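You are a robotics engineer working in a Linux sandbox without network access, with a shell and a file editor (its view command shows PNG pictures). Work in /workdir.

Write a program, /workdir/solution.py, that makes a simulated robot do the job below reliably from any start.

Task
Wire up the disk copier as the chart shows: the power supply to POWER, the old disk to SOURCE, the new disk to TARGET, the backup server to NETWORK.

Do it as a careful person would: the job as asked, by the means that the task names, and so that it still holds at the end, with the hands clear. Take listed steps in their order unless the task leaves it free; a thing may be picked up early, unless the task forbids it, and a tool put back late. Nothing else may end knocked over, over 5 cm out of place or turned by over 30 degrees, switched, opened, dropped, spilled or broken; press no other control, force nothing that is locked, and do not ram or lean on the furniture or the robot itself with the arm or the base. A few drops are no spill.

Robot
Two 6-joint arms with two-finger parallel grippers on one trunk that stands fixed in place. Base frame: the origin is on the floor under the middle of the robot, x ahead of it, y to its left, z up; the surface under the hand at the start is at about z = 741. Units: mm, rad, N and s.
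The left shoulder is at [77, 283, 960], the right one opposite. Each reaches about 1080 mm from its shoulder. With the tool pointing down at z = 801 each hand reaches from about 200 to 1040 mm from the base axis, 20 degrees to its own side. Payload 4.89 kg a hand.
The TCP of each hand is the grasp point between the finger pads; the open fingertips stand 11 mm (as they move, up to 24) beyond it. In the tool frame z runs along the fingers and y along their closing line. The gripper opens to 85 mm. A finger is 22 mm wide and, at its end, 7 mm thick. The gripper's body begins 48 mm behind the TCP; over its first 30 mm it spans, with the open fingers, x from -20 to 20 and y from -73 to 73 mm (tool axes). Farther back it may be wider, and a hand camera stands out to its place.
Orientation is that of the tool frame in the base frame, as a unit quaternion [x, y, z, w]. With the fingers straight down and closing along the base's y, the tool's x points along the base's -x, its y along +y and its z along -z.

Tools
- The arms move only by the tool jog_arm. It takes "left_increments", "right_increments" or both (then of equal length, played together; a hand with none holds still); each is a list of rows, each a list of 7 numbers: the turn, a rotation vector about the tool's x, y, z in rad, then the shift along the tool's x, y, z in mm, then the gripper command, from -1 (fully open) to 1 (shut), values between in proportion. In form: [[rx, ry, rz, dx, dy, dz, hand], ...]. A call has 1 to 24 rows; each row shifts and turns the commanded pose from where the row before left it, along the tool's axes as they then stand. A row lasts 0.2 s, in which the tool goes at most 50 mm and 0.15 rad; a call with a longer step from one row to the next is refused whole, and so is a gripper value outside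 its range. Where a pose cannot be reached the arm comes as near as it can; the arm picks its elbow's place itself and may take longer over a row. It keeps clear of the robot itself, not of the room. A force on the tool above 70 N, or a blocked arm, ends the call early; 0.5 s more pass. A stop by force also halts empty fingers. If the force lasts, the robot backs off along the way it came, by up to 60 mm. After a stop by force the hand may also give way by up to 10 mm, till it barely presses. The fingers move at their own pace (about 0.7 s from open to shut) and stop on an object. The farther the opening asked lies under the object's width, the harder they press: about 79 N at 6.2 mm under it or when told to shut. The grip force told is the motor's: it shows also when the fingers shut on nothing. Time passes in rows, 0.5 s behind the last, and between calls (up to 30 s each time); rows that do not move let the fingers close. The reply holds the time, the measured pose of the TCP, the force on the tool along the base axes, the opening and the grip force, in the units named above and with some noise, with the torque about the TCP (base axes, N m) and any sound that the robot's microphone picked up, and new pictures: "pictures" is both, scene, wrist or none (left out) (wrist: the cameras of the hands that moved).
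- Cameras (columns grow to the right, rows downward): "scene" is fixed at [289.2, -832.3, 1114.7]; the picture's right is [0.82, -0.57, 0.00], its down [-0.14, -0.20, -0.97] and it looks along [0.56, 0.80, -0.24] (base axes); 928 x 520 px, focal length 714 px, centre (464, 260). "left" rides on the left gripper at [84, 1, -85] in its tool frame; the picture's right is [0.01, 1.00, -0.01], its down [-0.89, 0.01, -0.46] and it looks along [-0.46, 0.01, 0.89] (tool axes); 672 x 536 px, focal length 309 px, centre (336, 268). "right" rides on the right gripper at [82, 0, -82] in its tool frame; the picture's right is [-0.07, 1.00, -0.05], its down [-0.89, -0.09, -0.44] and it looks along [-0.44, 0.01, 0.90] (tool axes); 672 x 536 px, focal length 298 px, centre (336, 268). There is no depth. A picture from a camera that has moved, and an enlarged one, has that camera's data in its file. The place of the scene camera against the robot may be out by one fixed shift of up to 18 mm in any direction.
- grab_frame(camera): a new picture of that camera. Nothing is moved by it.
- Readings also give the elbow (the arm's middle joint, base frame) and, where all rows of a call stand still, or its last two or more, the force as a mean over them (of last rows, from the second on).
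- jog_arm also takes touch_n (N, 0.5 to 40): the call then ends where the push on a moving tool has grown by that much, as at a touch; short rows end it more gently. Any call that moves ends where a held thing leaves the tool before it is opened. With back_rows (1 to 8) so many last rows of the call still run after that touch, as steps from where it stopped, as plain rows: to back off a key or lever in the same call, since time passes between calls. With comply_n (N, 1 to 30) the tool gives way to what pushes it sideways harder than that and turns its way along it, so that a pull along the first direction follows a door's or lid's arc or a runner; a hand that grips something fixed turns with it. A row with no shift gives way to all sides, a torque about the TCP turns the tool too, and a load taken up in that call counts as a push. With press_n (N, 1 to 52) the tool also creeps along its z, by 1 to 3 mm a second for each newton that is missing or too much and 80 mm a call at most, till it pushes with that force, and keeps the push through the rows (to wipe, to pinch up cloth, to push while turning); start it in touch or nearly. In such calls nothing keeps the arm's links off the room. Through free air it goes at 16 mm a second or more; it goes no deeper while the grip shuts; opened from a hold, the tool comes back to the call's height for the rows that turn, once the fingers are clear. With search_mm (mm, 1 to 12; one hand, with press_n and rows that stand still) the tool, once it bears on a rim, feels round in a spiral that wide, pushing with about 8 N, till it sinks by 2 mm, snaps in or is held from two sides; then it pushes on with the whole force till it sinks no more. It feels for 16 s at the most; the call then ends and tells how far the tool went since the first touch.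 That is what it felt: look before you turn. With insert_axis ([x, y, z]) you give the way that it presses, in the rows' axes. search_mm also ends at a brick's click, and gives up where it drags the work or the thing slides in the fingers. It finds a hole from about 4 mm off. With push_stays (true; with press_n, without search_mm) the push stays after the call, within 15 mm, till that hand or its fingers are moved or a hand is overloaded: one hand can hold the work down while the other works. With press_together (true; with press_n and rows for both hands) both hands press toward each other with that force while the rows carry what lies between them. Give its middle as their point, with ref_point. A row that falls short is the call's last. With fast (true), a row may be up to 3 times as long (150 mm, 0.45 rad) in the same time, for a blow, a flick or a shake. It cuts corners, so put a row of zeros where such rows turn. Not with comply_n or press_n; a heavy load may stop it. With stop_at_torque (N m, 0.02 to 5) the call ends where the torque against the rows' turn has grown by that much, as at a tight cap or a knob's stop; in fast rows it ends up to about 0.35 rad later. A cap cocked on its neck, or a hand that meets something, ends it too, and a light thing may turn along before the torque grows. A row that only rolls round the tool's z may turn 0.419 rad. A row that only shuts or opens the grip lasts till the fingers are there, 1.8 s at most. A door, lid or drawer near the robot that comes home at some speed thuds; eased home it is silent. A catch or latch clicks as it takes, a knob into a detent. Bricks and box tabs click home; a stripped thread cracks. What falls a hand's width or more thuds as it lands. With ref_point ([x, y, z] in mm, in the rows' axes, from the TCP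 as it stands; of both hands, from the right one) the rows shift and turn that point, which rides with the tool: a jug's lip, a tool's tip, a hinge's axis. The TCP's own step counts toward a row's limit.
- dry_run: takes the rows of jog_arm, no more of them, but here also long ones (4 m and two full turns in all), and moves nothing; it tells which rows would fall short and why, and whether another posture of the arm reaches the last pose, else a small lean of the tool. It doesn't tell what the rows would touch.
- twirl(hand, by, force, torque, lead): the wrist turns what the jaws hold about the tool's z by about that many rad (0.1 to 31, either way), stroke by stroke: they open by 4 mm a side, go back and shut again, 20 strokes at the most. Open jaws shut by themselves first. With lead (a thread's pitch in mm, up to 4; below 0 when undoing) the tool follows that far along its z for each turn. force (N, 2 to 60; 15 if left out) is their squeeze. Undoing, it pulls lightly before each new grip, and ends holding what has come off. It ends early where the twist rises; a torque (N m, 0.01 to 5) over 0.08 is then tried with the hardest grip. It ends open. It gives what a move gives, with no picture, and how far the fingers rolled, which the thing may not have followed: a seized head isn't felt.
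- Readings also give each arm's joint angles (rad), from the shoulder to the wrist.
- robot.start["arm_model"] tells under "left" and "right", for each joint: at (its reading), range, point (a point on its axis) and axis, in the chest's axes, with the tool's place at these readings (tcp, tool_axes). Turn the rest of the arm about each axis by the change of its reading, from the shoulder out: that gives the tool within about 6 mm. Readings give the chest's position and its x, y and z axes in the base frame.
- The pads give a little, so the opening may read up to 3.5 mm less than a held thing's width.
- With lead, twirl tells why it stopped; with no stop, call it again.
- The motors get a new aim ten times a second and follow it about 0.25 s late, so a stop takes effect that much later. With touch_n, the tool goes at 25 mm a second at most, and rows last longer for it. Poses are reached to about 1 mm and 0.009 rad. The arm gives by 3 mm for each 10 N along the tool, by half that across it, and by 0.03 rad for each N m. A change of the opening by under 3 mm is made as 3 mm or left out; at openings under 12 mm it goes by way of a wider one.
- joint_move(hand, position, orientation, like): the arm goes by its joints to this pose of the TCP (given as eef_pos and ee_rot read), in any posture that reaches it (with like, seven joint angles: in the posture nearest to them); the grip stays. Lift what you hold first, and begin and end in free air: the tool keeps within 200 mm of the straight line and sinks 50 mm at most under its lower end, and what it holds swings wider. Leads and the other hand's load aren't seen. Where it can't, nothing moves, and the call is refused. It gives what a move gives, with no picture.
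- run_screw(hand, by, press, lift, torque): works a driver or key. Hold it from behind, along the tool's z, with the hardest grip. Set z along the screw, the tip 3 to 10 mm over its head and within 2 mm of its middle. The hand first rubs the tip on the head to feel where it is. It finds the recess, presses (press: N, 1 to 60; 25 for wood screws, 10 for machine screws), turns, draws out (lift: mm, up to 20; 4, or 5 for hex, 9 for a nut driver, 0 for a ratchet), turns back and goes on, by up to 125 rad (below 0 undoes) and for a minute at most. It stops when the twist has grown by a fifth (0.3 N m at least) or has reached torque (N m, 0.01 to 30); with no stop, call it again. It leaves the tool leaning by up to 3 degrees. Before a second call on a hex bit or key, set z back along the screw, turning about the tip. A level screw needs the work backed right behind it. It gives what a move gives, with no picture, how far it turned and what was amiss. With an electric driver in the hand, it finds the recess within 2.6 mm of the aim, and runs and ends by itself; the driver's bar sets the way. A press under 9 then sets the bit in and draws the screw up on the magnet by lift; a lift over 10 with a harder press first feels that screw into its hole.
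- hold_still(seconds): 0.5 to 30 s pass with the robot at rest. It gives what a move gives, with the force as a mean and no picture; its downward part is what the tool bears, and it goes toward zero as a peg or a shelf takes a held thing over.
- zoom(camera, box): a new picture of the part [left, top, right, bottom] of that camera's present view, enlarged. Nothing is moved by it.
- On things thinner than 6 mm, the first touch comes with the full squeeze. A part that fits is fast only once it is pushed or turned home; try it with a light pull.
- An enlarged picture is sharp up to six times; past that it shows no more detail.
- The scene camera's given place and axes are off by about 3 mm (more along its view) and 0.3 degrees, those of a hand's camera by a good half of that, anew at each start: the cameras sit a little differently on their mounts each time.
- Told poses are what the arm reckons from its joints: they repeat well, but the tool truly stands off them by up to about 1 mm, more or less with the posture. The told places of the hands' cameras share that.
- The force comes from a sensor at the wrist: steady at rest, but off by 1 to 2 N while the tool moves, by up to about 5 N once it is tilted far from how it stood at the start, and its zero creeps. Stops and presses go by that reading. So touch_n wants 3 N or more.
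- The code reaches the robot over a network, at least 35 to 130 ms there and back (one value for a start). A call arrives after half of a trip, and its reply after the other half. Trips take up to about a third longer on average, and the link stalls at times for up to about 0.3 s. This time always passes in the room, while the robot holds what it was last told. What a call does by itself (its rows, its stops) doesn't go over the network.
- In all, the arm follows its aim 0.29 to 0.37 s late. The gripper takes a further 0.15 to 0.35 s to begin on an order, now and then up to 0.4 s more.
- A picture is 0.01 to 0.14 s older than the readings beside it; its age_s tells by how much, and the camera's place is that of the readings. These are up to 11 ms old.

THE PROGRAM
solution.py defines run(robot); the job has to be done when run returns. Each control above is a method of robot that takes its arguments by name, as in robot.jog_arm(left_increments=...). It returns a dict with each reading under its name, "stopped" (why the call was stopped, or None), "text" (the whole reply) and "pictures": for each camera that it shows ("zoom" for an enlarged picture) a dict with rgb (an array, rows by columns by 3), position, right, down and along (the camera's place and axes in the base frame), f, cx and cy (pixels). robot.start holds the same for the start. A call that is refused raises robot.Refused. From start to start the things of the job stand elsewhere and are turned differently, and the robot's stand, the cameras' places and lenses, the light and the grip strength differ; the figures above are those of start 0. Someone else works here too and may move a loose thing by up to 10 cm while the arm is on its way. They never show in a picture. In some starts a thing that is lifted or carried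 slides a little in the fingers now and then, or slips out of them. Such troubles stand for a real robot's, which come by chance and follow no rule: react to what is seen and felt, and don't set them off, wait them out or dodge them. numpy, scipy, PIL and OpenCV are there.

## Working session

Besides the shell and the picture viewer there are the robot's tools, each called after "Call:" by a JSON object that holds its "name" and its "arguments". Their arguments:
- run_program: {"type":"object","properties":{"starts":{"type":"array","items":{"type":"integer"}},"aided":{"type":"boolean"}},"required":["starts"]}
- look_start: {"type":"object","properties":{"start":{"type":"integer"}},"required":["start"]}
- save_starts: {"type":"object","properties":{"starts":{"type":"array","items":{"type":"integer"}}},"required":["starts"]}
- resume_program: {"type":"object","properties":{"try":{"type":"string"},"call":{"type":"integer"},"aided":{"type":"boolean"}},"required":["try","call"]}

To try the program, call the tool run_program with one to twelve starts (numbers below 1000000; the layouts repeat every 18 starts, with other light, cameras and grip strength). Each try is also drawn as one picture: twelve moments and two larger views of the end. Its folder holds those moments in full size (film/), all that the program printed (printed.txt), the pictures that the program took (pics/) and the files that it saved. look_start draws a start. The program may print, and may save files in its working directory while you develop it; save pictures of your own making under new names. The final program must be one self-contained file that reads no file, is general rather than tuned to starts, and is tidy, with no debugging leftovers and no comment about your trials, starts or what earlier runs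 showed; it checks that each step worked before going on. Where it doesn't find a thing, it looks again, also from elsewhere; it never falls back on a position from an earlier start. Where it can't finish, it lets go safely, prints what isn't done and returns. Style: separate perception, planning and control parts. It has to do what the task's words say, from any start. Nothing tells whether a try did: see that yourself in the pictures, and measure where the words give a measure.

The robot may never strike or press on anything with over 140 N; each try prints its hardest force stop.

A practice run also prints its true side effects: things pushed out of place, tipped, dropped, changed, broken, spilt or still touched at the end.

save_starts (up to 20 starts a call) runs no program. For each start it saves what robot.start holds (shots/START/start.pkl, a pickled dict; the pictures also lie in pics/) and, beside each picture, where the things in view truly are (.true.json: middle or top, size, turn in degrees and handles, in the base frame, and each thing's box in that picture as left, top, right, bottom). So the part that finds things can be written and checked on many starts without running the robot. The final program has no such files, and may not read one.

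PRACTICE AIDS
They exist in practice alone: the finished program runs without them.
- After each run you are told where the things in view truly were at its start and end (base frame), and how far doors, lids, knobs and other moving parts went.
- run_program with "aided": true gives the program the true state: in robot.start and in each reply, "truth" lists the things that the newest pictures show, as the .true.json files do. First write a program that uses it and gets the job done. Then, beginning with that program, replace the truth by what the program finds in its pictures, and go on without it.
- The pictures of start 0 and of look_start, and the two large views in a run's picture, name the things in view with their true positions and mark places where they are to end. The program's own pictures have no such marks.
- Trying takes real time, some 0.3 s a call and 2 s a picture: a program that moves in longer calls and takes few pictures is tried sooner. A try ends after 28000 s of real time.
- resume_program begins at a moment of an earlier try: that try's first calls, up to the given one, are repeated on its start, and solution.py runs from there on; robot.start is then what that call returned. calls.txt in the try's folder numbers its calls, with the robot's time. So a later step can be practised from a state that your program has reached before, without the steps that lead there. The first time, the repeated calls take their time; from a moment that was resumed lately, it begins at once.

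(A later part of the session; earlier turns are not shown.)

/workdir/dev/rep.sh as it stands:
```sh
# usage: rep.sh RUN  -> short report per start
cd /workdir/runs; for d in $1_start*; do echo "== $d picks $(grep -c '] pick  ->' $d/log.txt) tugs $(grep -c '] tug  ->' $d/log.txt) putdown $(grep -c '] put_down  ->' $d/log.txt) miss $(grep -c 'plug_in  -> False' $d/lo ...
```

```bash
cd /workdir && cp -r src dev/src_021 && ls && wc -l src/*.py && python3 dev/lint.py && sh dev/rep.sh 021
```

```text
dev
log.txt
pics
runs
shots
sol.py
solution.py
src
start0
view
   267 src/p0_head.py
   281 src/p1_fit.py
   318 src/p2_plugs.py
   112 src/p3_plan.py
   203 src/p4_tasks.py
   213 src/p4x_drag.py
    97 src/p5_control.py
   562 src/p6_job.py
  2053 total
undefined set() set()
unused set()
lines 2053 long 7
== 021_start23 picks 12 tugs 1 putdown 4 miss 0 snaps 8 gaps 0.2 0.2 0.2 0.3 0.2 0.3 0.2 0.1 
== 021_start26 picks 12 tugs 0 putdown 4 miss 0 snaps 8 gaps 0.7 0.5 0.1 0.4 0.2 0.2 0.1 0.1 
== 021_start27 picks 13 tugs 1 putdown 5 miss 0 snaps 8 gaps 0.4 0.4 0.1 0.2 0.2 0.6 0.2 0.7 
[428] the yellow plug has to be taken anew.
== 021_start28 picks 12 tugs 0 putdown 4 miss 0 snaps 8 gaps 0.5 0.6 0.2 0.4 0.3 0.2 0.2 0.1 
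== 021_start29 picks 12 tugs 1 putdown 4 miss 0 snaps 8 gaps 0.3 0.5 0.1 0.3 0.6 0.3 0.2 0.1 
== 021_start30 picks 12 tugs 1 putdown 4 miss 0 snaps 8 gaps 0.0 0.3 0.2 0.3 0.1 0.3 0.1 0.1 
== 021_start33 picks 12 tugs 0 putdown 4 miss 0 snaps 8 gaps 0.1 0.4 0.2 0.4 0.1 0.3 0.2 0.1 
== 021_start67 picks 12 tugs 1 putdown 4 miss 0 snaps 8 gaps 0.3 0.3 0.2 0.4 0.2 0.2 0.6 0.1 
== 021_start74 picks 12 tugs 1 putdown 4 miss 0 snaps 8 gaps 0.2 0.5 0.2 0.4 0.1 0.3 0.1 0.1 
== 021_start75 picks 14 tugs 3 putdown 6 miss 0 snaps 8 gaps 0.4 0.6 0.1 0.3 0.2 0.1 0.2 0.1 
== 021_start79 picks 12 tugs 5 putdown 4 miss 0 snaps 8 gaps 0.8 0.9 0.2 0.7 0.2 0.3 0.6 0.1 
== 021_start85 picks 12 tugs 2 putdown 4 miss 0 snaps 8 gaps 0.4 0.3 0.1 0.2 0.2 0.2 0.5 0.7 
```

```bash
cd /workdir && cat src/p0_head.py src/p1_fit.py
```

```text
"""Wire up the disk copier: four leads, eight plugs, each pushed home from the front.

The file has five parts: what the things look like, perception (pictures to poses),
planning (poses to hand poses and paths), control (hand poses to robot calls) and the job.
Units are mm, rad and N, in the robot's base frame unless a name says otherwise.
"""
from collections import Counter
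from contextlib import suppress
from dataclasses import dataclass, field, replace
from functools import cached_property, lru_cache
from itertools import combinations, cycle, groupby, islice, product, zip_longest

import cv2
import numpy as np
from scipy.ndimage import map_coordinates
from scipy.optimize import least_squares
from scipy.spatial import KDTree
from scipy.spatial.distance import cdist
from scipy.spatial.transform import Rotation

DEG = np.pi / 180
UP = np.array([0.0, 0.0, 1.0])


# ======================================================================================
# The things of the job, and geometry
# ======================================================================================

@dataclass(frozen=True)
class PlugShape:
    """A plug's frame lies in the middle of its body, with x towards the tip."""
    width: float
    height: float
    rounding: float
    tip: float
    roll_period: float          # rolled by this much, it fits its socket again
    length: float = 26.0
    boot: float = 10.0
    boot_radii: tuple = (4.05, 2.95)

    def rest_height(self, roll):
        inner = np.array([self.width, self.height]) / 2 - self.rounding
        return inner @ np.abs([np.sin(roll), np.cos(roll)]) + self.rounding


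ROUND = PlugShape(11.5, 11.5, 2.6, 10.0, 90 * DEG, length=25.3)
FLAT = PlugShape(17.0, 10.0, 1.4, 10.0, 180 * DEG)
SQUARE = PlugShape(15.0, 13.0, 1.4, 14.0, 180 * DEG)


@dataclass(frozen=True)
class Link:
    """One line of the chart: the lead that joins a box to a port of the copier."""
    colour: str
    shape: PlugShape
    cord: float
    box: str
    port: str
    side: int                   # +1 left, -1 right

    @property
    def sockets(self):
        return {self.box, self.port}

    def bars(self, other):
        """Whether this lead, once plugged in, lies between another one and its sockets."""
        return self.side == other.side and abs(BOX_SLOT[self.box]) > abs(BOX_SLOT[other.box])


LINKS = (Link("black", ROUND, 314.0, "power supply", "POWER", 1),
         Link("blue", FLAT, 264.0, "old disk", "SOURCE", 1),
         Link("orange", FLAT, 264.0, "new disk", "TARGET", -1),
         Link("yellow", SQUARE, 314.0, "backup server", "NETWORK", -1))

HANDS = {1: "left", -1: "right"}
BOX_DEPTH = 120.0
BOX_SIZE = {"power supply": (74.0, 85.0), "old disk": (114.0, 80.0), "copier": (198.0, 95.0),
            "new disk": (114.0, 80.0), "backup server": (74.0, 105.0)}      # width, height
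BOX_SLOT = {"power supply": 262.0, "old disk": 160.5, "copier": 0.0,
            "new disk": -160.5, "backup server": -262.0}                    # along the row
PORT_SLOT = {"POWER": 75.0, "SOURCE": 25.0, "TARGET": -25.0, "NETWORK": -75.0}
END_BOX = {1: "power supply", -1: "backup server"}
PLATE = (26.22, 22.27)          # the white plate round each socket
SOCKET_HEIGHT = 45.0
TABLE = np.array([(-200.0, -680.0), (520.0, 680.0)])        # corners, in the row's frame
RAIL = (120, -302, 0), (134, 302, 42)                       # corners, in the row's frame
DISK = (42, -53, 0), (92, 53, 169)                          # corners, in its dock's frame
CHART = (-12, -160, -235), (110, 262, 110)                  # corners, from its green tile
CHART_LEAN = 25 * DEG
CORD_RADIUS = 2.3
LOOP_HEIGHT = 30.0              # a connected cord stands about this far off the table
FULL_OPENING = 85.0
ROUGH_TABLE_Z = 741.0           # only steers the first search; the height is then measured


class Trouble(Exception):
    """A step did not work; the job looks again and tries anew."""


class Slip(Trouble):
    """What the fingers held has left them or does not sit right in them."""


def box_of(socket):
    return "copier" if socket in PORT_SLOT else socket


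def heading(yaw):
    return np.array([np.cos(yaw), np.sin(yaw), 0.0])


def bearing_of(ways):
    return np.arctan2(ways[..., 1], ways[..., 0])


def wrap(angle, period=2 * np.pi):
    return (angle + period / 2) % period - period / 2


def unit(vectors):
    return vectors / np.maximum(np.linalg.norm(vectors, axis=-1, keepdims=True), 1e-9)


def turn_matrix(yaw, pitch=0.0, roll=0.0):
    """Yaw about z, then pitch (nose up), then roll about the nose."""
    (cy, cp, cr), (sy, sp, sr) = np.cos([yaw, pitch, roll]), np.sin([yaw, pitch, roll])
    return (np.array([[cy, -sy, 0], [sy, cy, 0], [0, 0, 1]])
            @ np.array([[cp, 0, -sp], [0, 1, 0], [sp, 0, cp]])
            @ np.array([[1, 0, 0], [0, cr, -sr], [0, sr, cr]]))


@dataclass(frozen=True, eq=False)
class Pose:
    """Where a thing is. A box's pose is at the foot of its front, with x into the box."""
    at: np.ndarray
    yaw: float
    pitch: float = 0.0
    roll: float = 0.0

    @staticmethod
    def of(numbers):
        return Pose(np.array(numbers[:3], float), *numbers[3:])

    @staticmethod
    def with_axes(at, axes):
        return Pose(np.array(at, float), np.arctan2(axes[1, 0], axes[0, 0]),
                    np.arcsin(np.clip(axes[2, 0], -1, 1)), np.arctan2(axes[2, 1], axes[2, 2]))

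    @property
    def numbers(self):
        return np.array([*self.at, self.yaw, self.pitch, self.roll])

    @cached_property
    def axes(self):
        return turn_matrix(self.yaw, self.pitch, self.roll)

    def world(self, points):
        return self.at + np.asarray(points, float) @ self.axes.T

    def local(self, points):
        return (np.asarray(points, float) - self.at) @ self.axes

    def shifted(self, x=0.0, y=0.0, z=0.0):
        return replace(self, at=self.world([x, y, z]))

    def moved(self, step):
        return replace(self, at=self.at + step)

    def inverse(self):
        return Pose.with_axes(-self.at @ self.axes, self.axes.T)

    def __matmul__(self, other):
        """The pose that `other` is in this pose's frame."""
        return Pose.with_axes(self.world(other.at), self.axes @ other.axes)


@dataclass(frozen=True, eq=False)
class Block:
    """A cuboid between two corners in a pose's frame."""
    pose: Pose
    low: tuple
    high: tuple

    def corners(self, margin=0.0):
        spans = zip(np.subtract(self.low, margin), np.add(self.high, margin))
        return self.pose.world(list(product(*spans)))

    def distance(self, points):
        """Below zero inside."""
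        local = self.pose.local(points)
        beyond = np.maximum(self.low - local, local - self.high)
        return np.linalg.norm(np.maximum(beyond, 0), axis=-1) + np.minimum(beyond.max(-1), 0)


@dataclass
class Bench:
    """What is known of the work."""
    row: Pose                   # the copier's place in the row; table and rail go with it
    boxes: dict
    chart: Pose = None
    seated: set = field(default_factory=set)        # the sockets that hold their plugs

    @property
    def table_z(self):
        return self.row.at[2]

    def inside_table(self, points):
        """How far points are from the table's edge; below zero beyond it."""
        local = self.row.local(points)[..., :2]
        return np.minimum(local - TABLE[0], TABLE[1] - local).min(-1)

    def socket(self, name):
        """A port of the copier or a box's one socket, with x into it."""
        return self.boxes[box_of(name)].shifted(0.0, PORT_SLOT.get(name, 0.0), SOCKET_HEIGHT)

    def connected(self):
        return [link for link in LINKS if link.sockets <= self.seated]

    def note_socket(self, name, plate):
        foot = Pose(np.append(plate.at[:2], self.table_z), plate.yaw)
        self.boxes[box_of(name)] = foot.shifted(y=-PORT_SLOT.get(name, 0.0))

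    def along(self, point):
        return self.row.local(point)[1]

    def depth(self, point):
        return self.row.local(point)[0]

    def blocks(self, without=None):
        """All that stands on the table."""
        blocks = [Block(self.row, *RAIL)]
        for name, pose in self.boxes.items():
            width, height = BOX_SIZE[name]
            if name != without:
                blocks.append(Block(pose, (0, -width / 2, 0), (BOX_DEPTH, width / 2, height)))
            if name.endswith("disk"):
                blocks.append(Block(pose, *DISK))
        if self.chart is None:
            blocks.append(Block(self.row, (135, -370, 0), (520, 370, 350)))
        else:
            blocks.append(Block(self.chart, *CHART))
        return blocks + [Block(self.socket(name), (-42, -9, -7), (0, 9, 7)) for name in self.seated]


def finger_reach(opening):
    """How far the fingertips stand beyond the TCP: they swing out as they shut."""
    return np.sqrt(57.0 ** 2 - (opening / 2 - 5) ** 2) - 32.3


def finger_blocks(hand, opening):
    """The fingers and their links. A hand's frame lies at the TCP, with z up along the
    gripper and x away from the camera; pitch swings the fingertips forward."""
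    tip, pad = -finger_reach(opening), opening / 2
    parts = [(11, pad, pad + 7, tip, tip + 7), (11, pad, pad + 13.5, tip + 7, tip + 38),
             (16, max(pad - 8, 0), pad + 34, tip + 38, 36),
             (20, 0, max(pad + 34, 60), 36, 54), (20, 0, max(pad + 33, 68), 54, 80)]
    return [Block(hand, (-x, min(sign * near, sign * far), low),
                  (x, max(sign * near, sign * far), high))
            for (x, near, far, low, high), sign in product(parts, (-1, 1))]


def wrist_blocks(hand):
    """The gripper's body, its connector, the camera and the wrist."""
    return [Block(hand, (-38, -45, 80), (38, 45, 190)), Block(hand, (32, -18, 82), (55, 18, 120)),
            Block(hand, (-105, -30, 80), (-38, 30, 118)), Block(hand, (-60, -60, 190), (55, 60, 300))]


# ======================================================================================
# Perception: pictures and outline fitting
# ======================================================================================

class Picture:
    """A picture with its camera. `mount` corrects the told camera pose (shift, turn)."""

    def __init__(self, data, mount=np.zeros(6)):
        self.data = data
        told = Rotation.from_matrix(np.array([data["right"], data["down"], data["along"]]).T)
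        self.eye = np.array(data["position"]) + told.apply(mount[:3])
        self.axes = (told * Rotation.from_rotvec(mount[3:])).as_matrix()
        self.f = data["f"]
        self.centre = np.array([data["cx"], data["cy"]]) - 0.5
        self.size = np.array(data["rgb"].shape[1::-1])

    @property
    def rgb(self):
        """Colours scaled so that a light grey is about 1."""
        return self.data["rgb"] / np.float32(160.0)

    def project(self, points):
        seen = (np.asarray(points, float) - self.eye) @ self.axes
        return self.centre + self.f * seen[..., :2] / np.maximum(seen[..., 2:], 1.0)

    def pixels_per_mm(self, point):
        return self.f / max((point - self.eye) @ self.axes[:, 2], 1.0)

    def on_level(self, pixels, z):
        flat = (np.asarray(pixels, float) - self.centre) / self.f
        rays = np.concatenate([flat, np.ones_like(flat[..., :1])], -1) @ self.axes.T
        return self.eye + rays * (z - self.eye[2]) / np.minimum(rays[..., 2:], -1e-3)

    def shows(self, pixels, margin=0):
        return np.all((pixels >= margin) & (pixels <= self.size - 1 - margin), axis=-1)


def sample(image, pixels):
    return map_coordinates(image, [pixels[..., 1], pixels[..., 0]], order=1, mode="nearest")


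def contrast_image(picture, colour):
    """An image that is higher on things of this colour than around them."""
    red, green, blue = cv2.GaussianBlur(picture.rgb, (0, 0), 0.9).transpose(2, 0, 1)
    if colour == "white":
        return np.sqrt(np.minimum(np.minimum(red, green), blue))
    if colour == "black":
        return -1.3 * np.sqrt(np.maximum(np.maximum(red, green), blue) + 0.3)
    warmth = (red - blue) / (red + blue + 0.5)
    return 1.5 * (-warmth if colour == "blue" else warmth)


@dataclass
class Edges:
    """Where the picture has an edge near each point of an outline."""
    points: np.ndarray          # in the thing's frame
    pixels: np.ndarray
    normals: np.ndarray
    strength: np.ndarray        # 0 to 1

    def misses(self, picture, pose):
        return np.sum((picture.project(pose.world(self.points)) - self.pixels) * self.normals, 1)


def find_edges(picture, image, outline, pose, reach, full_step):
    """Search `reach` mm across the outline for the nearest clear fall of the image."""
    points, tangents, outward = outline(pose.local(picture.eye))
    pixels = picture.project(pose.world(points))
    along = picture.project(pose.world(points + 0.2 * tangents)) - pixels
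    normals = unit(along[:, ::-1] * [1, -1])
    out = picture.project(pose.world(points + 0.2 * outward)) - pixels
    normals *= np.where(np.sum(normals * out, 1) < 0, -1, 1)[:, None]

    scale = picture.pixels_per_mm(pose.at)
    span, half = np.clip(reach * scale, 2.0, 90.0), np.clip(0.2 * scale, 1.0, 2.5)
    offsets = np.arange(-np.ceil(span), np.ceil(span) + 0.1, 0.5)
    line = pixels[:, None] + offsets[:, None] * normals[:, None]
    fall = (sample(image, line - half * normals[:, None])
            - sample(image, line + half * normals[:, None]))
    peak = (fall[:, 1:-1] >= fall[:, :-2]) & (fall[:, 1:-1] > fall[:, 2:])
    merit = peak * fall[:, 1:-1] * (1 - 0.6 * (offsets[1:-1] / span) ** 2)
    best, rows = merit.argmax(1) + 1, np.arange(len(points))
    before, top, after = (fall[rows, best + k] for k in (-1, 0, 1))
    nudge = np.clip((after - before) / np.maximum(4 * top - 2 * before - 2 * after, 1e-9), -1, 1)
    found = pixels + (offsets[best] + 0.5 * nudge)[:, None] * normals
    strength = np.clip(1.25 * top / full_step - 0.25, 0, 1) * peak[rows, best - 1]
    return Edges(points, found, normals, strength * picture.shows(found, 3))


def fit_outline(picture, image, outline, pose, prior, reaches, full_step):
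    """Move a pose until its outline lies on the picture's edges.

    `prior` gives a pose's misses against what is known already, in standard deviations.
    Returns the pose and the share of the outline that the picture bears out.
    """
    numbers = pose.numbers
    nudges = np.diag([1e-2] * 3 + [1e-4] * 3)
    damping = np.diag([1 / 12.0] * 3 + [1 / 0.5] * 3)
    for reach in reaches:
        edges = find_edges(picture, image, outline, Pose.of(numbers), reach, full_step)
        spread = max(0.3 * reach * picture.pixels_per_mm(numbers[:3]), 0.6)

        def misses(trial):
            tried = Pose.of(trial)
            return np.concatenate([edges.misses(picture, tried) / spread, prior(tried)])

        for _ in range(2):
            now = misses(numbers)
            slopes = np.array([(misses(numbers + n) - now) / n.sum() for n in nudges]).T
            weights = np.ones(len(now))
            count = len(edges.points)
            weights[:count] = np.sqrt(edges.strength / (1 + now[:count] ** 2))
            numbers = numbers - np.linalg.lstsq(np.vstack([slopes * weights[:, None], damping]),
                                                np.append(now * weights, np.zeros(6)), rcond=None)[0]
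    pose = Pose.of(numbers)
    edges = find_edges(picture, image, outline, pose, reaches[-1], full_step)
    tolerance = max(0.35 * picture.pixels_per_mm(pose.at), 1.0)
    agreement = np.exp(-0.5 * (edges.misses(picture, pose) / tolerance) ** 2)
    return pose, float(np.mean(edges.strength * agreement))


# ======================================================================================
# Perception: sockets, boxes and the chart
# ======================================================================================

def plate_outline(slots=(0.0,)):
    """The rims of the socket plates at these places along a front."""
    half = np.array(PLATE) / 2
    rim = []
    for slot, sign, share in product(slots, (-1, 1), np.linspace(-0.78, 0.78, 12)):
        rim.append([(0, slot + sign * half[0], share * half[1]), (0, 0, 1), (0, sign, 0)])
        rim.append([(0, slot + share * half[0], sign * half[1]), (0, 1, 0), (0, 0, sign)])
    parts = np.array(rim, float).transpose(1, 0, 2)
    return lambda eye: parts


def fit_plate(picture, guess, height_doubt, slots=(0.0,), image=None):
    def prior(pose):
        return [(pose.at[2] - guess.at[2]) / height_doubt, (pose.yaw - guess.yaw) / 0.4,
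                pose.pitch / 1e-3, pose.roll / 1e-3]

    image = contrast_image(picture, "white") if image is None else image
    return fit_outline(picture, image, plate_outline(slots), guess, prior, (4, 3, 2, 1, 0.5), 0.04)


def find_plate_near(picture, guess, reach, slots=(0.0,)):
    """The plate, or line of plates, that lies within `reach` (ahead, aside) of a guess, with
    or without plugs in it."""
    image = contrast_image(picture, "white")
    rim, _, outward = plate_outline(slots)(picture.eye)
    shifts = np.array(list(product(*(np.arange(-most, most + 0.1, 1.5) for most in reach), [0])))
    fits = []
    for yaw in guess.yaw + np.array([0, -8, 8]) * DEG:
        inside, outside = (sample(image, picture.project(
            replace(guess, yaw=yaw).world(rim + way * outward) + shifts[:, None])) for way in (-1.2, 1.2))
        shift = shifts[np.clip(inside - outside, -0.1, 0.1).sum(1).argmax()]
        fits.append(fit_plate(picture, Pose(guess.at + shift, yaw), 1.5, slots, image))
    return max(fits, key=lambda fit: fit[1])


def socket_is_empty(picture, plate):
    """Seen from above, a plug hides the white of the plate under the hole."""
    image = contrast_image(picture, "white")
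    under, corners = (sample(image, picture.project(plate.world(list(product([0], across, [height])))))
                      for across, height in (((-4, -2, 0, 2, 4), -8.3), ((-11, -10, 10, 11), 8.3)))
    return np.sort(under)[-2] > 0.82 * np.median(corners)


def plate_blobs(picture, image, socket_z):
    """Pixels of bright patches that have a plate's size and a hole in their middle."""
    found = []
    for level in np.linspace(*np.percentile(image, [4, 99.9]), 30):
        contours, family = cv2.findContours(np.uint8(image > level), cv2.RETR_CCOMP,
                                            cv2.CHAIN_APPROX_SIMPLE)
        for hole, (_, _, _, parent) in zip(contours, family[0] if contours else ()):
            if parent < 0 or len(contours[parent]) > 2000:
                continue
            outer, inner = cv2.moments(contours[parent]), cv2.moments(hole)
            if outer["m00"] < 40 or not 0.02 < inner["m00"] / outer["m00"] < 0.45:
                continue
            middle, hole_middle = (np.array([m["m10"], m["m01"]]) / m["m00"] for m in (outer, inner))
            size = np.sqrt(outer["m00"])
            due = np.sqrt(np.prod(PLATE)) * picture.pixels_per_mm(picture.on_level(middle, socket_z))
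            if (np.linalg.norm(middle - hole_middle) < 0.12 * size and 0.5 < size / due < 1.35
                    and all(np.linalg.norm(middle - other) > 0.4 * size for other in found)):
                found.append(middle)
    return found


def box_round_plate(picture, plate):
    """Which box a plate is on, by the paint round it."""
    def colour(spots):
        pixels = picture.project(plate.world([(0, y, z) for y, z in spots]))
        return np.array([np.median(sample(layer, pixels)) for layer in picture.rgb.transpose(2, 0, 1)])

    paint = colour(product((-17, 17), (-12, -6, 0, 6))) / colour(product((-11, -8, 8, 11), (7.5, 9)))
    if paint.max() - paint.min() > 0.15 and paint.max() > 1.55 * paint.min():
        return ("old disk", "new disk", "backup server")[paint.argmax()]
    return "copier" if paint.mean() < 0.48 else "power supply"


def find_plates(picture, socket_z, height_doubt):
    """The poses of the empty sockets' plates in a picture."""
    image = contrast_image(picture, "white")
    plates = []
    for pixel in plate_blobs(picture, image, socket_z):
        guess = Pose(picture.on_level(pixel, socket_z), 0.0)
        pose, share = max((fit_plate(picture, replace(guess, yaw=yaw), height_doubt, image=image)
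                           for yaw in (-0.3, 0.0, 0.3)), key=lambda fit: fit[1])
        if share > 0.7 and abs(pose.at[2] - socket_z) < 2 + 2 * height_doubt:
            plates.append(pose)
    return plates


def find_copier(picture):
    """The copier's pose, from its four plates in a line; None if they are not seen."""
    image = contrast_image(picture, "white")
    socket_z = ROUGH_TABLE_Z + SOCKET_HEIGHT
    blobs = plate_blobs(picture, image, socket_z)
    spots = sorted((picture.on_level(pixel, socket_z) for pixel in blobs), key=lambda at: at[1])
    slots = list(PORT_SLOT.values())
    best, best_share = None, 0.7
    for right, left in combinations(spots, 2):
        if abs(np.linalg.norm(left - right) / np.ptp(slots) - 1) > 0.15:
            continue
        if cdist(np.linspace(right, left, 4), spots).min(1).max() < 8:
            guess = Pose((left + right) / 2, np.arctan2(right[0] - left[0], left[1] - right[1]))
            pose, share = fit_plate(picture, guess, 20.0, slots, image)
            if share > best_share:
                best, best_share = Pose(pose.at - SOCKET_HEIGHT * UP, pose.yaw), share
    return best


def coloured_patches(picture, row):
    """For red, green and blue: the pixels of the largest such patches behind the row."""
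    rgb = cv2.GaussianBlur(picture.rgb, (0, 0), 0.8)
    paper = np.median(rgb[rgb.min(2) >= np.percentile(rgb.min(2), 95)], axis=0)
    red, green, blue = (rgb / paper).transpose(2, 0, 1)
    for mask in (red > 1.4 * np.maximum(green, blue), (green > 1.3 * red) & (green > 1.08 * blue),
                 (blue > 1.4 * red) & (blue > 1.15 * green)):
        # Closing the mask bridges the white lettering.
        mask = cv2.morphologyEx(np.uint8(mask), cv2.MORPH_CLOSE, np.ones((9, 9)))
        _, _, stats, middles = cv2.connectedComponentsWithStats(mask)
        depth, along, _ = row.local(picture.on_level(middles[1:], row.at[2] + 215)).T
        areas = stats[1:, cv2.CC_STAT_AREA] * ((depth > 130) & (depth < 520) & (np.abs(along) < 400))
        yield [middles[1 + index] for index in np.argsort(-areas)[:3] if areas[index] > 120]


def find_chart(picture, row):
    """The leaning chart's pose, from its red, green and blue tiles; None if they are not seen."""
    for tiles in product(*coloured_patches(picture, row)):
        # The tiles stand twice as high as they lie apart, whatever the chart's size.
        trials = [picture.on_level(tiles, row.at[2] + height) for height in range(170, 231)]
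        spots = min(trials, key=lambda at: abs(np.linalg.norm(at[0] - at[2]) - row.local(at[1])[2]))
        across = spots[0] - spots[2]
        if np.linalg.norm(spots[1] - spots.mean(0)) < 20 and 130 < across[1] < 260:
            return Pose(spots.mean(0), np.arctan2(-across[0], across[1]), -CHART_LEAN)
    return None


def calibrate_camera(views):
    """How the camera truly sits, from (picture, fitted pose) views of one plate.

    Returns the mount's correction and the plate's pose.
    """
    edges = [find_edges(picture, contrast_image(picture, "white"), plate_outline(), pose, 0.5, 0.04)
             for picture, pose in views]

    def misses(numbers):
        mount, plate = numbers[:6], Pose.of(numbers[6:10])
        parts = [mount[:3] / 2.0, mount[3:] / (0.2 * DEG), numbers[10:] / 0.25]
        for (picture, _), seen, arm_error in zip(views, edges, numbers[10:].reshape(-1, 3)):
            moved = replace(plate, at=plate.at + arm_error)
            parts.append(seen.strength * seen.misses(Picture(picture.data, mount), moved))
        return np.concatenate(parts)

    start = np.concatenate([np.zeros(6), views[0][1].numbers[:4], np.zeros(3 * len(views))])
    numbers = least_squares(misses, start, x_scale="jac", loss="soft_l1", f_scale=2.0).x
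    return numbers[:6], Pose.of(numbers[6:10])
```

```bash
cd /workdir && cat src/p2_plugs.py src/p3_plan.py
```

```text
# ======================================================================================
# Perception: plugs and cords
# ======================================================================================

def plug_outline(shape):
    """The silhouette of a plug's body and boot. The shiny tip is left out."""
    inner = np.array([shape.length, shape.width, shape.height]) / 2 - shape.rounding
    axes = np.eye(3)

    def outline(eye):
        parts = []
        for k, first, second in product(range(3), (-1, 1), (-1, 1)):
            faces = first * axes[k - 1], second * axes[k - 2]
            corner = faces[0] + faces[1]
            view = eye - corner * inner
            if (view @ faces[0]) * (view @ faces[1]) > 0:
                continue
            out = unit(np.cross(view, axes[k]))
            out *= np.sign(out @ corner)
            for share in np.linspace(-0.92, 0.92, int(2 + 1.3 * inner[k])):
                parts.append([(corner + share * axes[k]) * inner + shape.rounding * out, axes[k], out])
        for share, sign in product(np.linspace(0.1, 0.92, 7), (-1, 1)):
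            middle = -(shape.length / 2 + share * shape.boot) * axes[0]
            out = sign * unit(np.cross(eye - middle, axes[0]))
            parts.append([middle + np.interp(share, (0, 1), shape.boot_radii) * out, axes[0], out])
        parts = np.array(parts)
        beside = parts[:, 0] + 0.6 * parts[:, 2]
        sight = beside[:, None] + np.arange(-24, 24.1)[:, None] * unit(eye - beside)[:, None]
        return parts[~inside_plug(shape, sight).any(1)].transpose(1, 0, 2)

    return outline


def inside_plug(shape, points):
    inner = np.array([shape.length, shape.width, shape.height]) / 2 - shape.rounding
    in_body = np.linalg.norm(np.maximum(np.abs(points) - inner, 0), axis=-1) < shape.rounding
    share = (-points[..., 0] - shape.length / 2) / shape.boot
    radius = np.interp(share, (0, 1), shape.boot_radii, left=0.0, right=0.0)
    return in_body | (np.hypot(points[..., 1], points[..., 2]) < radius)


def fit_plug(picture, link, guesses, prior, reaches=(6, 4, 3, 2, 1, 0.6)):
    """The best fit that any of the guesses leads to, as (pose, share of the outline seen)."""
    image, outline = contrast_image(picture, link.colour), plug_outline(link.shape)
    return max((fit_outline(picture, image, outline, guess, prior, reaches, 0.12)
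                for guess in guesses), key=lambda fit: fit[1])


def fit_lying_plug(picture, link, guess, table_z):
    """A plug on the table may lie on any face, and may be propped up by a cord."""
    def prior(pose):
        lift = pose.at[2] - table_z - link.shape.rest_height(pose.roll)
        return [(lift - link.shape.length / 2 * abs(pose.pitch)) / 0.3, pose.pitch / 0.05]

    rolls = guess.roll + np.arange(0, link.shape.roll_period - 0.1, 45 * DEG)
    pixel = picture.project(guess.at)
    guesses = [Pose(picture.on_level(pixel, table_z + link.shape.rest_height(roll)), guess.yaw, 0.0, roll)
               for roll in rolls]
    pose, share = fit_plug(picture, link, guesses, prior)
    return replace(pose, roll=wrap(pose.roll, link.shape.roll_period)), share


def plug_lead(picture, link, plug):
    """How far a plug's front edge is ahead of where this pose has it; None if it is not seen.

    Seen from behind and above, this edge stays clear between the fingers and at the socket.
    """
    points, tangents, outward = plug_outline(link.shape)(plug.local(picture.eye))
    edge = points[(tangents[:, 1] > 0.5) & (outward[:, 0] > 0) & (points[:, 2] > 0)]
    if len(edge) < 3:
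        return None
    shifts = np.arange(-9, 9, 0.1)
    pixels = picture.project(plug.world(edge + shifts[:, None, None] * [1, 0, 0]))
    levels = sample(contrast_image(picture, link.colour), pixels).mean(1)
    fall = levels[:-8] - levels[8:]
    if fall.max() < 0.06:
        return None
    first = np.argmax(fall > max(0.4 * fall.max(), 0.06))
    return shifts[4 + first + fall[first:first + 12].argmax()]


def ramp(values, low, high):
    return np.clip((values - low) / (high - low), 0, 1)


class TopView:
    """The table from straight above, a millimetre to the pixel, pieced together from pictures."""
    CORNER, SIZE = np.array([720.0, 520.0]), (1440, 800)

    def __init__(self, bench, pictures, screens):
        """Earlier pictures go before later ones. `screens` are blocks that hide the table."""
        self.bench, self.eye = bench, pictures[0].eye
        self.rgb = np.ones((*self.SIZE[::-1], 3), np.float32)
        self.known = np.zeros(self.SIZE[::-1], bool)
        (right, near), (left, far) = np.int32(self.CORNER - TABLE[:, ::-1])
        table = np.zeros_like(self.known)
        table[far + 2:near - 1, left + 2:right - 1] = True
        for picture in pictures:
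            clear = np.ones(picture.size[::-1], np.float32)
            for block in screens:
                corners = np.clip(picture.project(block.corners(1.5)), -2e4, 2e4)
                cv2.fillConvexPoly(clear, cv2.convexHull(np.int32(corners)), 0.0)
            shown = (self.flattened(picture, clear) > 0.99) & table
            fresh = shown & ~self.known
            if fresh.any():
                flat = self.flattened(picture, picture.rgb)
                self.rgb[fresh] = flat[fresh] / (np.median(flat[shown], axis=0) + 0.01)
                self.known |= fresh
        self.leads = {colour: mask * self.known for colour, mask in self.lead_masks().items()}

    def flattened(self, picture, image):
        frame = picture.centre + picture.f * np.array([(-1, -4), (1, -4), (1, -2), (-1, -2)]) / 8
        spots = self.pixels(picture.on_level(frame, self.bench.table_z + CORD_RADIUS))
        return cv2.warpPerspective(
            image, cv2.getPerspectiveTransform(np.float32(frame), np.float32(spots)), self.SIZE)

    def pixels(self, points):
        return self.CORNER - self.bench.row.local(points)[..., 1::-1]

    def points(self, pixels):
        flat = (self.CORNER - pixels)[..., ::-1]
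        return self.bench.row.world(np.insert(flat, 2, CORD_RADIUS, axis=-1))

    def lead_masks(self):
        """For each lead's colour, how much each pixel looks like it, from 0 to 1."""
        red, green, blue = cv2.GaussianBlur(self.rgb, (0, 0), 0.6).transpose(2, 0, 1)
        warmth = (red - blue) / (red + blue + 0.3)
        yellowness = ramp((green - blue) / np.maximum(red - blue, 0.05), 0.52, 0.62)
        value = np.maximum(np.maximum(red, green), blue)
        around = cv2.morphologyEx(value * self.known, cv2.MORPH_CLOSE, np.ones((27, 27)))
        masks = {"blue": ramp(-warmth, 0.08, 0.24),
                 "orange": ramp(warmth, 0.12, 0.32) * (1 - yellowness),
                 "yellow": ramp(warmth, 0.12, 0.32) * yellowness}
        # Close beside a coloured lead lies its shadow, so black has to be darker there.
        shadow = cv2.dilate(sum(masks.values()) * self.known, np.ones((11, 11)))
        masks["black"] = (ramp(value / (around + 0.01) + 0.25 * shadow, 0.72, 0.45)
                          * ramp(np.abs(warmth), 0.2, 0.1) * ramp(value, 0.75, 0.55) * ramp(around, 0.3, 0.45))
        return masks

    def likeness(self, colour, points, where_hidden):
        return sample(self.leads[colour] + np.float32(where_hidden) * ~self.known, self.pixels(points))

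    def as_seen(self, link, name):
        """The plug in a socket, moved to where the root of its cord appears on the table."""
        plug = seated_plug(link, self.bench.socket(name))
        sight = cord_root(link, plug) - self.eye
        return plug.moved(-sight * SOCKET_HEIGHT / sight[2])

    @cached_property
    def loops(self):
        """The pixels under each connected lead, from socket to socket."""
        loops = {}
        for link in self.bench.connected():
            ends = self.as_seen(link, link.box), self.as_seen(link, link.port)
            # Being nearer to the camera than the table is, the cord looks longer.
            cord = trace_cord(self, replace(link, cord=1.15 * link.cord), *ends)
            cord += (self.eye - cord) * LOOP_HEIGHT / (self.eye[2] - self.bench.table_z)
            loop = np.vstack([self.bench.socket(link.box).at, cord, self.bench.socket(link.port).at])
            loops[link] = np.int32(self.pixels(loop))
        return loops

    def room(self, links, width=1, hollow=False):
        """A function that tells how far points are from those parts of these leads that are
        at least so wide. Unless it is `hollow`, a connected lead takes up all that it spans."""
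        taken = np.zeros(self.known.shape, np.uint8)
        for link in links:
            if link not in self.loops:
                taken[self.leads[link.colour] > 0.6] = 1
            elif hollow:
                cv2.polylines(taken, [self.loops[link]], False, 1, 7)
            else:
                cv2.fillPoly(taken, [self.loops[link]], 1)
        taken = cv2.morphologyEx(taken, cv2.MORPH_OPEN, np.ones((width, width)))
        _, patches, stats, _ = cv2.connectedComponentsWithStats(taken)
        taken[stats[patches, cv2.CC_STAT_AREA] < 120] = 0
        distance = cv2.distanceTransform(1 - taken, cv2.DIST_L2, 5)
        return lambda points: sample(distance, self.pixels(points))


def plug_candidates(view, link):
    """Rough poses of the patches that have a plug's colour and shape, the likeliest first."""
    blurred = cv2.GaussianBlur(view.leads[link.colour], (0, 0), 3.5)
    spots = view.points(2.0 * np.argwhere(blurred[::2, ::2] > 0.62)[:3000, ::-1])
    half = link.shape.width / 2
    body = list(product(range(-11, 12, 4), (2.5 - half, 0, half - 2.5), [0]))
    neck = list(product(range(-34, -14, 3), [0], [0]))
    flanks = list(product((-9, 0, 9), (-half - 5, half + 5), [0]))
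    waist = list(product((-26, -22, -18), (-7, 7), [0]))
    ahead = list(product((19, 27, 31), (-4, 0, 4), [0]))
    yaws = np.arange(-180, 180, 7.5) * DEG
    turns = np.array([turn_matrix(yaw).T for yaw in yaws])
    merit = np.zeros((len(spots), len(yaws)))
    for part, weight in ((body, 0.65), (neck, 0.35), (flanks, -0.3), (waist, -0.3), (ahead, -0.3)):
        merit += weight * view.likeness(link.colour, spots[:, None, None] + part @ turns, 0.2).mean(-1)
    found = []
    while merit.size and merit.max() > 0.55 and len(found) < 4:
        spot, turn = np.unravel_index(merit.argmax(), merit.shape)
        found.append(Pose(spots[spot], yaws[turn]))
        merit[np.all(np.abs(found[-1].local(spots)[:, :2]) < (27, half + 3), axis=1)] = 0
    return found


CORD_STEP = 4.0


def seated_plug(link, socket, gap=0.0):
    """The pose of a plug whose body is `gap` in front of a socket."""
    return socket.shifted(-link.shape.length / 2 - gap)


def cord_root(link, plug):
    return plug.world([-link.shape.length / 2 - link.shape.boot, 0, 0])


def trace_cord(view, link, plug, far_plug=None):
    """Points along a cord from a plug on: the smooth line that keeps best to its colour."""
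    gain = cv2.GaussianBlur(view.leads[link.colour], (0, 0), 1.3) + np.float32(0.3) * ~view.known
    start = view.pixels(cord_root(link, plug))
    way = start - view.pixels(plug.at)
    paths, angles, merits = start[None, None], np.arctan2([way[1]], [way[0]]), np.zeros(1)
    bends = np.array([-26, -16, -9, -4, 0, 4, 9, 16, 26]) * DEG
    steps = round(link.cord / CORD_STEP)
    for left in range(steps - 1, -1, -1):
        angles = (angles[:, None] + bends).ravel()
        ends = (np.repeat(paths[:, -1], len(bends), 0)
                + CORD_STEP * np.stack([np.cos(angles), np.sin(angles)], 1))
        merits = (merits[:, None] - 3 * bends ** 2).ravel() + np.minimum(sample(gain, ends), 0.9)
        if far_plug is not None:
            gap = np.linalg.norm(ends - view.pixels(cord_root(link, far_plug)), axis=1)
            merits -= 0.02 * np.clip(gap - left * CORD_STEP - 12, 0, 50)
        order = np.argsort(-merits)
        cells = np.round(np.column_stack([ends / 1.5, angles / 0.15]))[order] @ [1e7, 1e3, 1]
        keep = order[np.sort(np.unique(cells, return_index=True)[1])[:1500]]
        paths = np.concatenate([paths[keep // len(bends)], ends[keep, None]], 1)
        angles, merits = angles[keep], merits[keep]
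    return view.points(paths[0])


def hidden_plug(view, link):
    """A pose for the plug of a cord that goes out of sight; None if no cord is seen."""
    _, patches, stats, _ = cv2.connectedComponentsWithStats(np.uint8(view.leads[link.colour] > 0.6))
    if stats[1:, cv2.CC_STAT_AREA].max(initial=0) < 400:
        return None
    cord = patches == 1 + stats[1:, cv2.CC_STAT_AREA].argmax()
    places = view.points(np.argwhere(cord)[:, ::-1])
    end = places[cv2.distanceTransform(np.uint8(view.known), cv2.DIST_L2, 5)[cord].argmin()]
    way = unit(end - places[np.linalg.norm(places - end, axis=1) < 25].mean(0))
    return Pose(end + 23 * way, bearing_of(way))


def cord_offset(view, colour, spot):
    """How far the cord lies to the left of a pose that runs along it; None if it is seen gone."""
    offsets = np.arange(-12, 12.1, 0.5)
    points = spot.world(list(product(range(-6, 7, 2), offsets, [0])))
    profile = view.likeness(colour, points, 0.5).reshape(-1, len(offsets)).mean(0) - np.abs(offsets) / 100
    profile = np.convolve(profile, np.hanning(13) / np.hanning(13).sum(), "same")
    return offsets[profile.argmax()] if profile.max() > 0.4 else None


@dataclass
class Lead:
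    """A lead as it lies, from one plug along the cord to the other."""
    plugs: list                 # None for a plug that is not seen lying on the table
    cord: np.ndarray
    view: TopView

    def reversed(self):
        return Lead(self.plugs[::-1], self.cord[::-1], self.view)

    def first_plug(self):
        """As it is seen, or else where the cord leads."""
        way = unit(self.cord[0] - self.cord[3])
        return self.plugs[0] or Pose(self.cord[0] + 23 * way, bearing_of(way))

    def places(self):
        """Points along it from tip to tip."""
        first, last = (end.first_plug().world([(x, 0, 0) for x in range(20, -21, -8)])
                       for end in (self, self.reversed()))
        return np.vstack([first, self.cord, last[::-1]])

    def line(self):
        """Points from the front of one plug's body to the other's, at most a millimetre apart."""
        places = self.places()[1:-1]
        return np.vstack([np.linspace(*ends, int(np.linalg.norm(ends[1] - ends[0])) + 1, endpoint=False)
                          for ends in zip(places, places[1:])])

    def curl(self):
        """How far the cord turns to the left along its length."""
        return wrap(np.diff(bearing_of(np.diff(self.cord, axis=0)))).sum()


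def shown_widths(view, link, line, index):
    """How wide a lead shows along a short piece of its line."""
    piece = line[max(index - 10, 4):min(index + 11, len(line) - 4)]
    across = np.cross(unit(np.gradient(piece, axis=0)), UP)
    return view.likeness(link.colour, piece + np.multiply.outer(range(-5, 6), across), 0.0).sum(0)


def find_crossing(leads, look_at):
    """Which of two leads, given by their links, lies on the other nearest to its own end.
    `look_at` gives a close top view of a place, in which the upper lead hides the lower.

    Returns the upper link, the lower one and that end of the cord; None if they do not cross.
    """
    lines = {link: lead.line() for link, lead in leads.items()}
    distances, found = cdist(*(line[:, :2] for line in lines.values())), []
    while distances.min() < 1.2 and len(found) < 4:
        indices = dict(zip(lines, np.unravel_index(distances.argmin(), distances.shape)))
        distances[tuple(slice(max(index - 20, 0), index + 21) for index in indices.values())] = np.inf
        view = look_at(np.mean([lines[link][indices[link]] for link in lines], axis=0))
        widths = {link: shown_widths(view, link, lines[link], indices[link]) for link in lines}
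        lower, upper = sorted(lines, key=lambda link: widths[link].min())
        if widths[lower].max() > CORD_RADIUS:
            share = indices[upper] / len(lines[upper])
            found.append((abs(share - 0.5), upper, lower, leads[upper].cord[0 if share < 0.5 else -1]))
    return max(found, key=lambda crossing: crossing[0])[1:] if found else None


# ======================================================================================
# Planning: where a hand can go
# ======================================================================================

def shoulder(side):
    return np.array([60.0, 420.0 * side, 960.0])


def arm_plane(side, hand):
    """The bearing of the plane in which the arm's long links lie, and the place of its first
    wrist joint as seen from the shoulder."""
    wrist = hand.world([0, 0, 242]) - shoulder(side)
    bearing = bearing_of(wrist) + side * np.arcsin(min(127 / np.hypot(wrist[0], wrist[1]), 1))
    return bearing, wrist - 100 * unit(np.cross(heading(bearing + np.pi / 2), hand.axes[:, 2]))


def reachable(bench, side, hand):
    """With a bend left in the elbow, the last joint in its range and the wrist off the walls."""
    bearing, joint = arm_plane(side, hand)
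    housing = joint + shoulder(side) + 127 * side * heading(bearing + np.pi / 2)
    return (np.hypot(joint @ heading(bearing), joint[2]) < 805 and abs(hand.yaw - bearing) < 2.9
            and abs(bench.row.local(housing)[1]) < TABLE[1, 1] + 75)


@lru_cache(maxsize=None)
def gripper_points(opening):
    """Points on a hand's skin. Fingers that are as far apart as a plug is wide hold one."""
    points, hand = [], Pose(np.zeros(3), 0.0)
    if FLAT.height - 1 <= opening <= FLAT.width:
        points.append(list(product([26], (-6, 6), [-finger_reach(opening)])))
    for blocks, spacing in ((finger_blocks(hand, opening), 10), (wrist_blocks(hand), 22)):
        for block in blocks:
            grid = np.array(list(product(*(np.linspace(low, high, 2 + int((high - low) / spacing))
                                           for low, high in zip(block.low, block.high)))))
            points.append(grid[block.distance(grid) > -0.1])
    return np.concatenate(points)


def clearance(blocks, hand, opening):
    points = hand.world(gripper_points(round(opening)))
    return min(block.distance(points).min() for block in blocks)


def lowest_point(hand, opening):
    return min(block.corners()[:, 2].min() for block in finger_blocks(hand, opening) + wrist_blocks(hand))


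def between(start, goal, step, turn):
    """Poses up to the goal, at most this far apart. The yaw never goes round the back."""
    change = goal.numbers - start.numbers
    count = max(np.linalg.norm(change[:3]) / step, np.abs(change[3:]).sum() / turn)
    return [Pose.of(numbers) for numbers in np.linspace(start.numbers, goal.numbers, 2 + int(count))[1:]]


def route_is_clear(bench, side, route, opening, without=None):
    """Whether the hand keeps its distance all along; near its ends it may be as close as there."""
    blocks, start, goal = bench.blocks(without), route[0], route[-1]
    ends = [(pose, clearance(blocks, pose, opening)) for pose in (start, goal)]
    floor = min(bench.table_z + 12, *(lowest_point(pose, opening) - 1 for pose in (start, goal)))

    def clear(pose):
        needed = min(14, *(min(room - 1.5, 0.5 * room) + 0.05 * max(np.linalg.norm(pose.at - end.at) - 50, 0)
                           for end, room in ends))
        return ((reachable(bench, side, pose) or np.linalg.norm(pose.at - start.at) < 40)
                and lowest_point(pose, opening) >= floor and clearance(blocks, pose, opening) >= needed)

    return (ends[1][1] > 1 and reachable(bench, side, goal)
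            and all(clear(pose) for leg in zip(route, route[1:]) for pose in between(*leg, 14, 0.12)))


def plan_route(bench, side, start, goal, opening):
    """Waypoints from start to goal: straight if that is clear, else higher or farther in front."""
    def drawn_off(pose, height, back):
        rise = max(bench.table_z + height - pose.at[2], 0)
        return pose.moved(rise * UP - back * heading(bench.row.yaw))

    detours = sorted(product((90, 150, 220, 300), (0, 50, 120)), key=sum)
    routes = [[goal]] + [[drawn_off(start, *way), drawn_off(goal, *way), goal] for way in detours]
    for route in routes:
        if route_is_clear(bench, side, [start] + route, opening):
            return route
    raise Trouble("there is no clear way for the hand")


def park_pose(side):
    return Pose(np.array([430.0, 420.0 * side, 1080.0]), 0.0, 10 * DEG)


def viewpoint(bench, side, depth, along, height, tilt):
    """A hand pose over the row, drawn towards the shoulder as far as the reach asks."""
    pose = Pose(bench.row.world([depth, along, height]), bench.row.yaw, tilt * DEG)
    nearer = np.linspace(pose.at, [400.0, 350.0 * side, pose.at[2]], 30)
    return next((replace(pose, at=at) for at in nearer
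                 if reachable(bench, side, replace(pose, at=at + [8, 0, 0]))), park_pose(side))


def calibration_poses(bench, side, plate):
    """Close views of one plate from several directions."""
    poses = [Pose(plate.at - away * heading(plate.yaw + yaw * DEG) + rise * UP,
                  plate.yaw + yaw * DEG, tilt * DEG)
             for yaw, tilt, away, rise in ((0, 18, 50, 50), (40, 18, 75, 60), (0, 0, 55, 100),
                                           (-40, 18, 75, 60), (0, 42, 70, 45))]
    return [pose for pose in poses
            if reachable(bench, side, pose) and clearance(bench.blocks(), pose, FULL_OPENING) > 12]


def standing_on_table(bench, spot, yaw, tilt, opening, roll=0.0):
    """The hand with its fingertips' middle over a spot and their lowest corner on the table."""
    hand = Pose(spot, yaw, tilt, roll).shifted(z=finger_reach(opening))
    return hand.moved((bench.table_z - lowest_point(hand, opening)) * UP)
```

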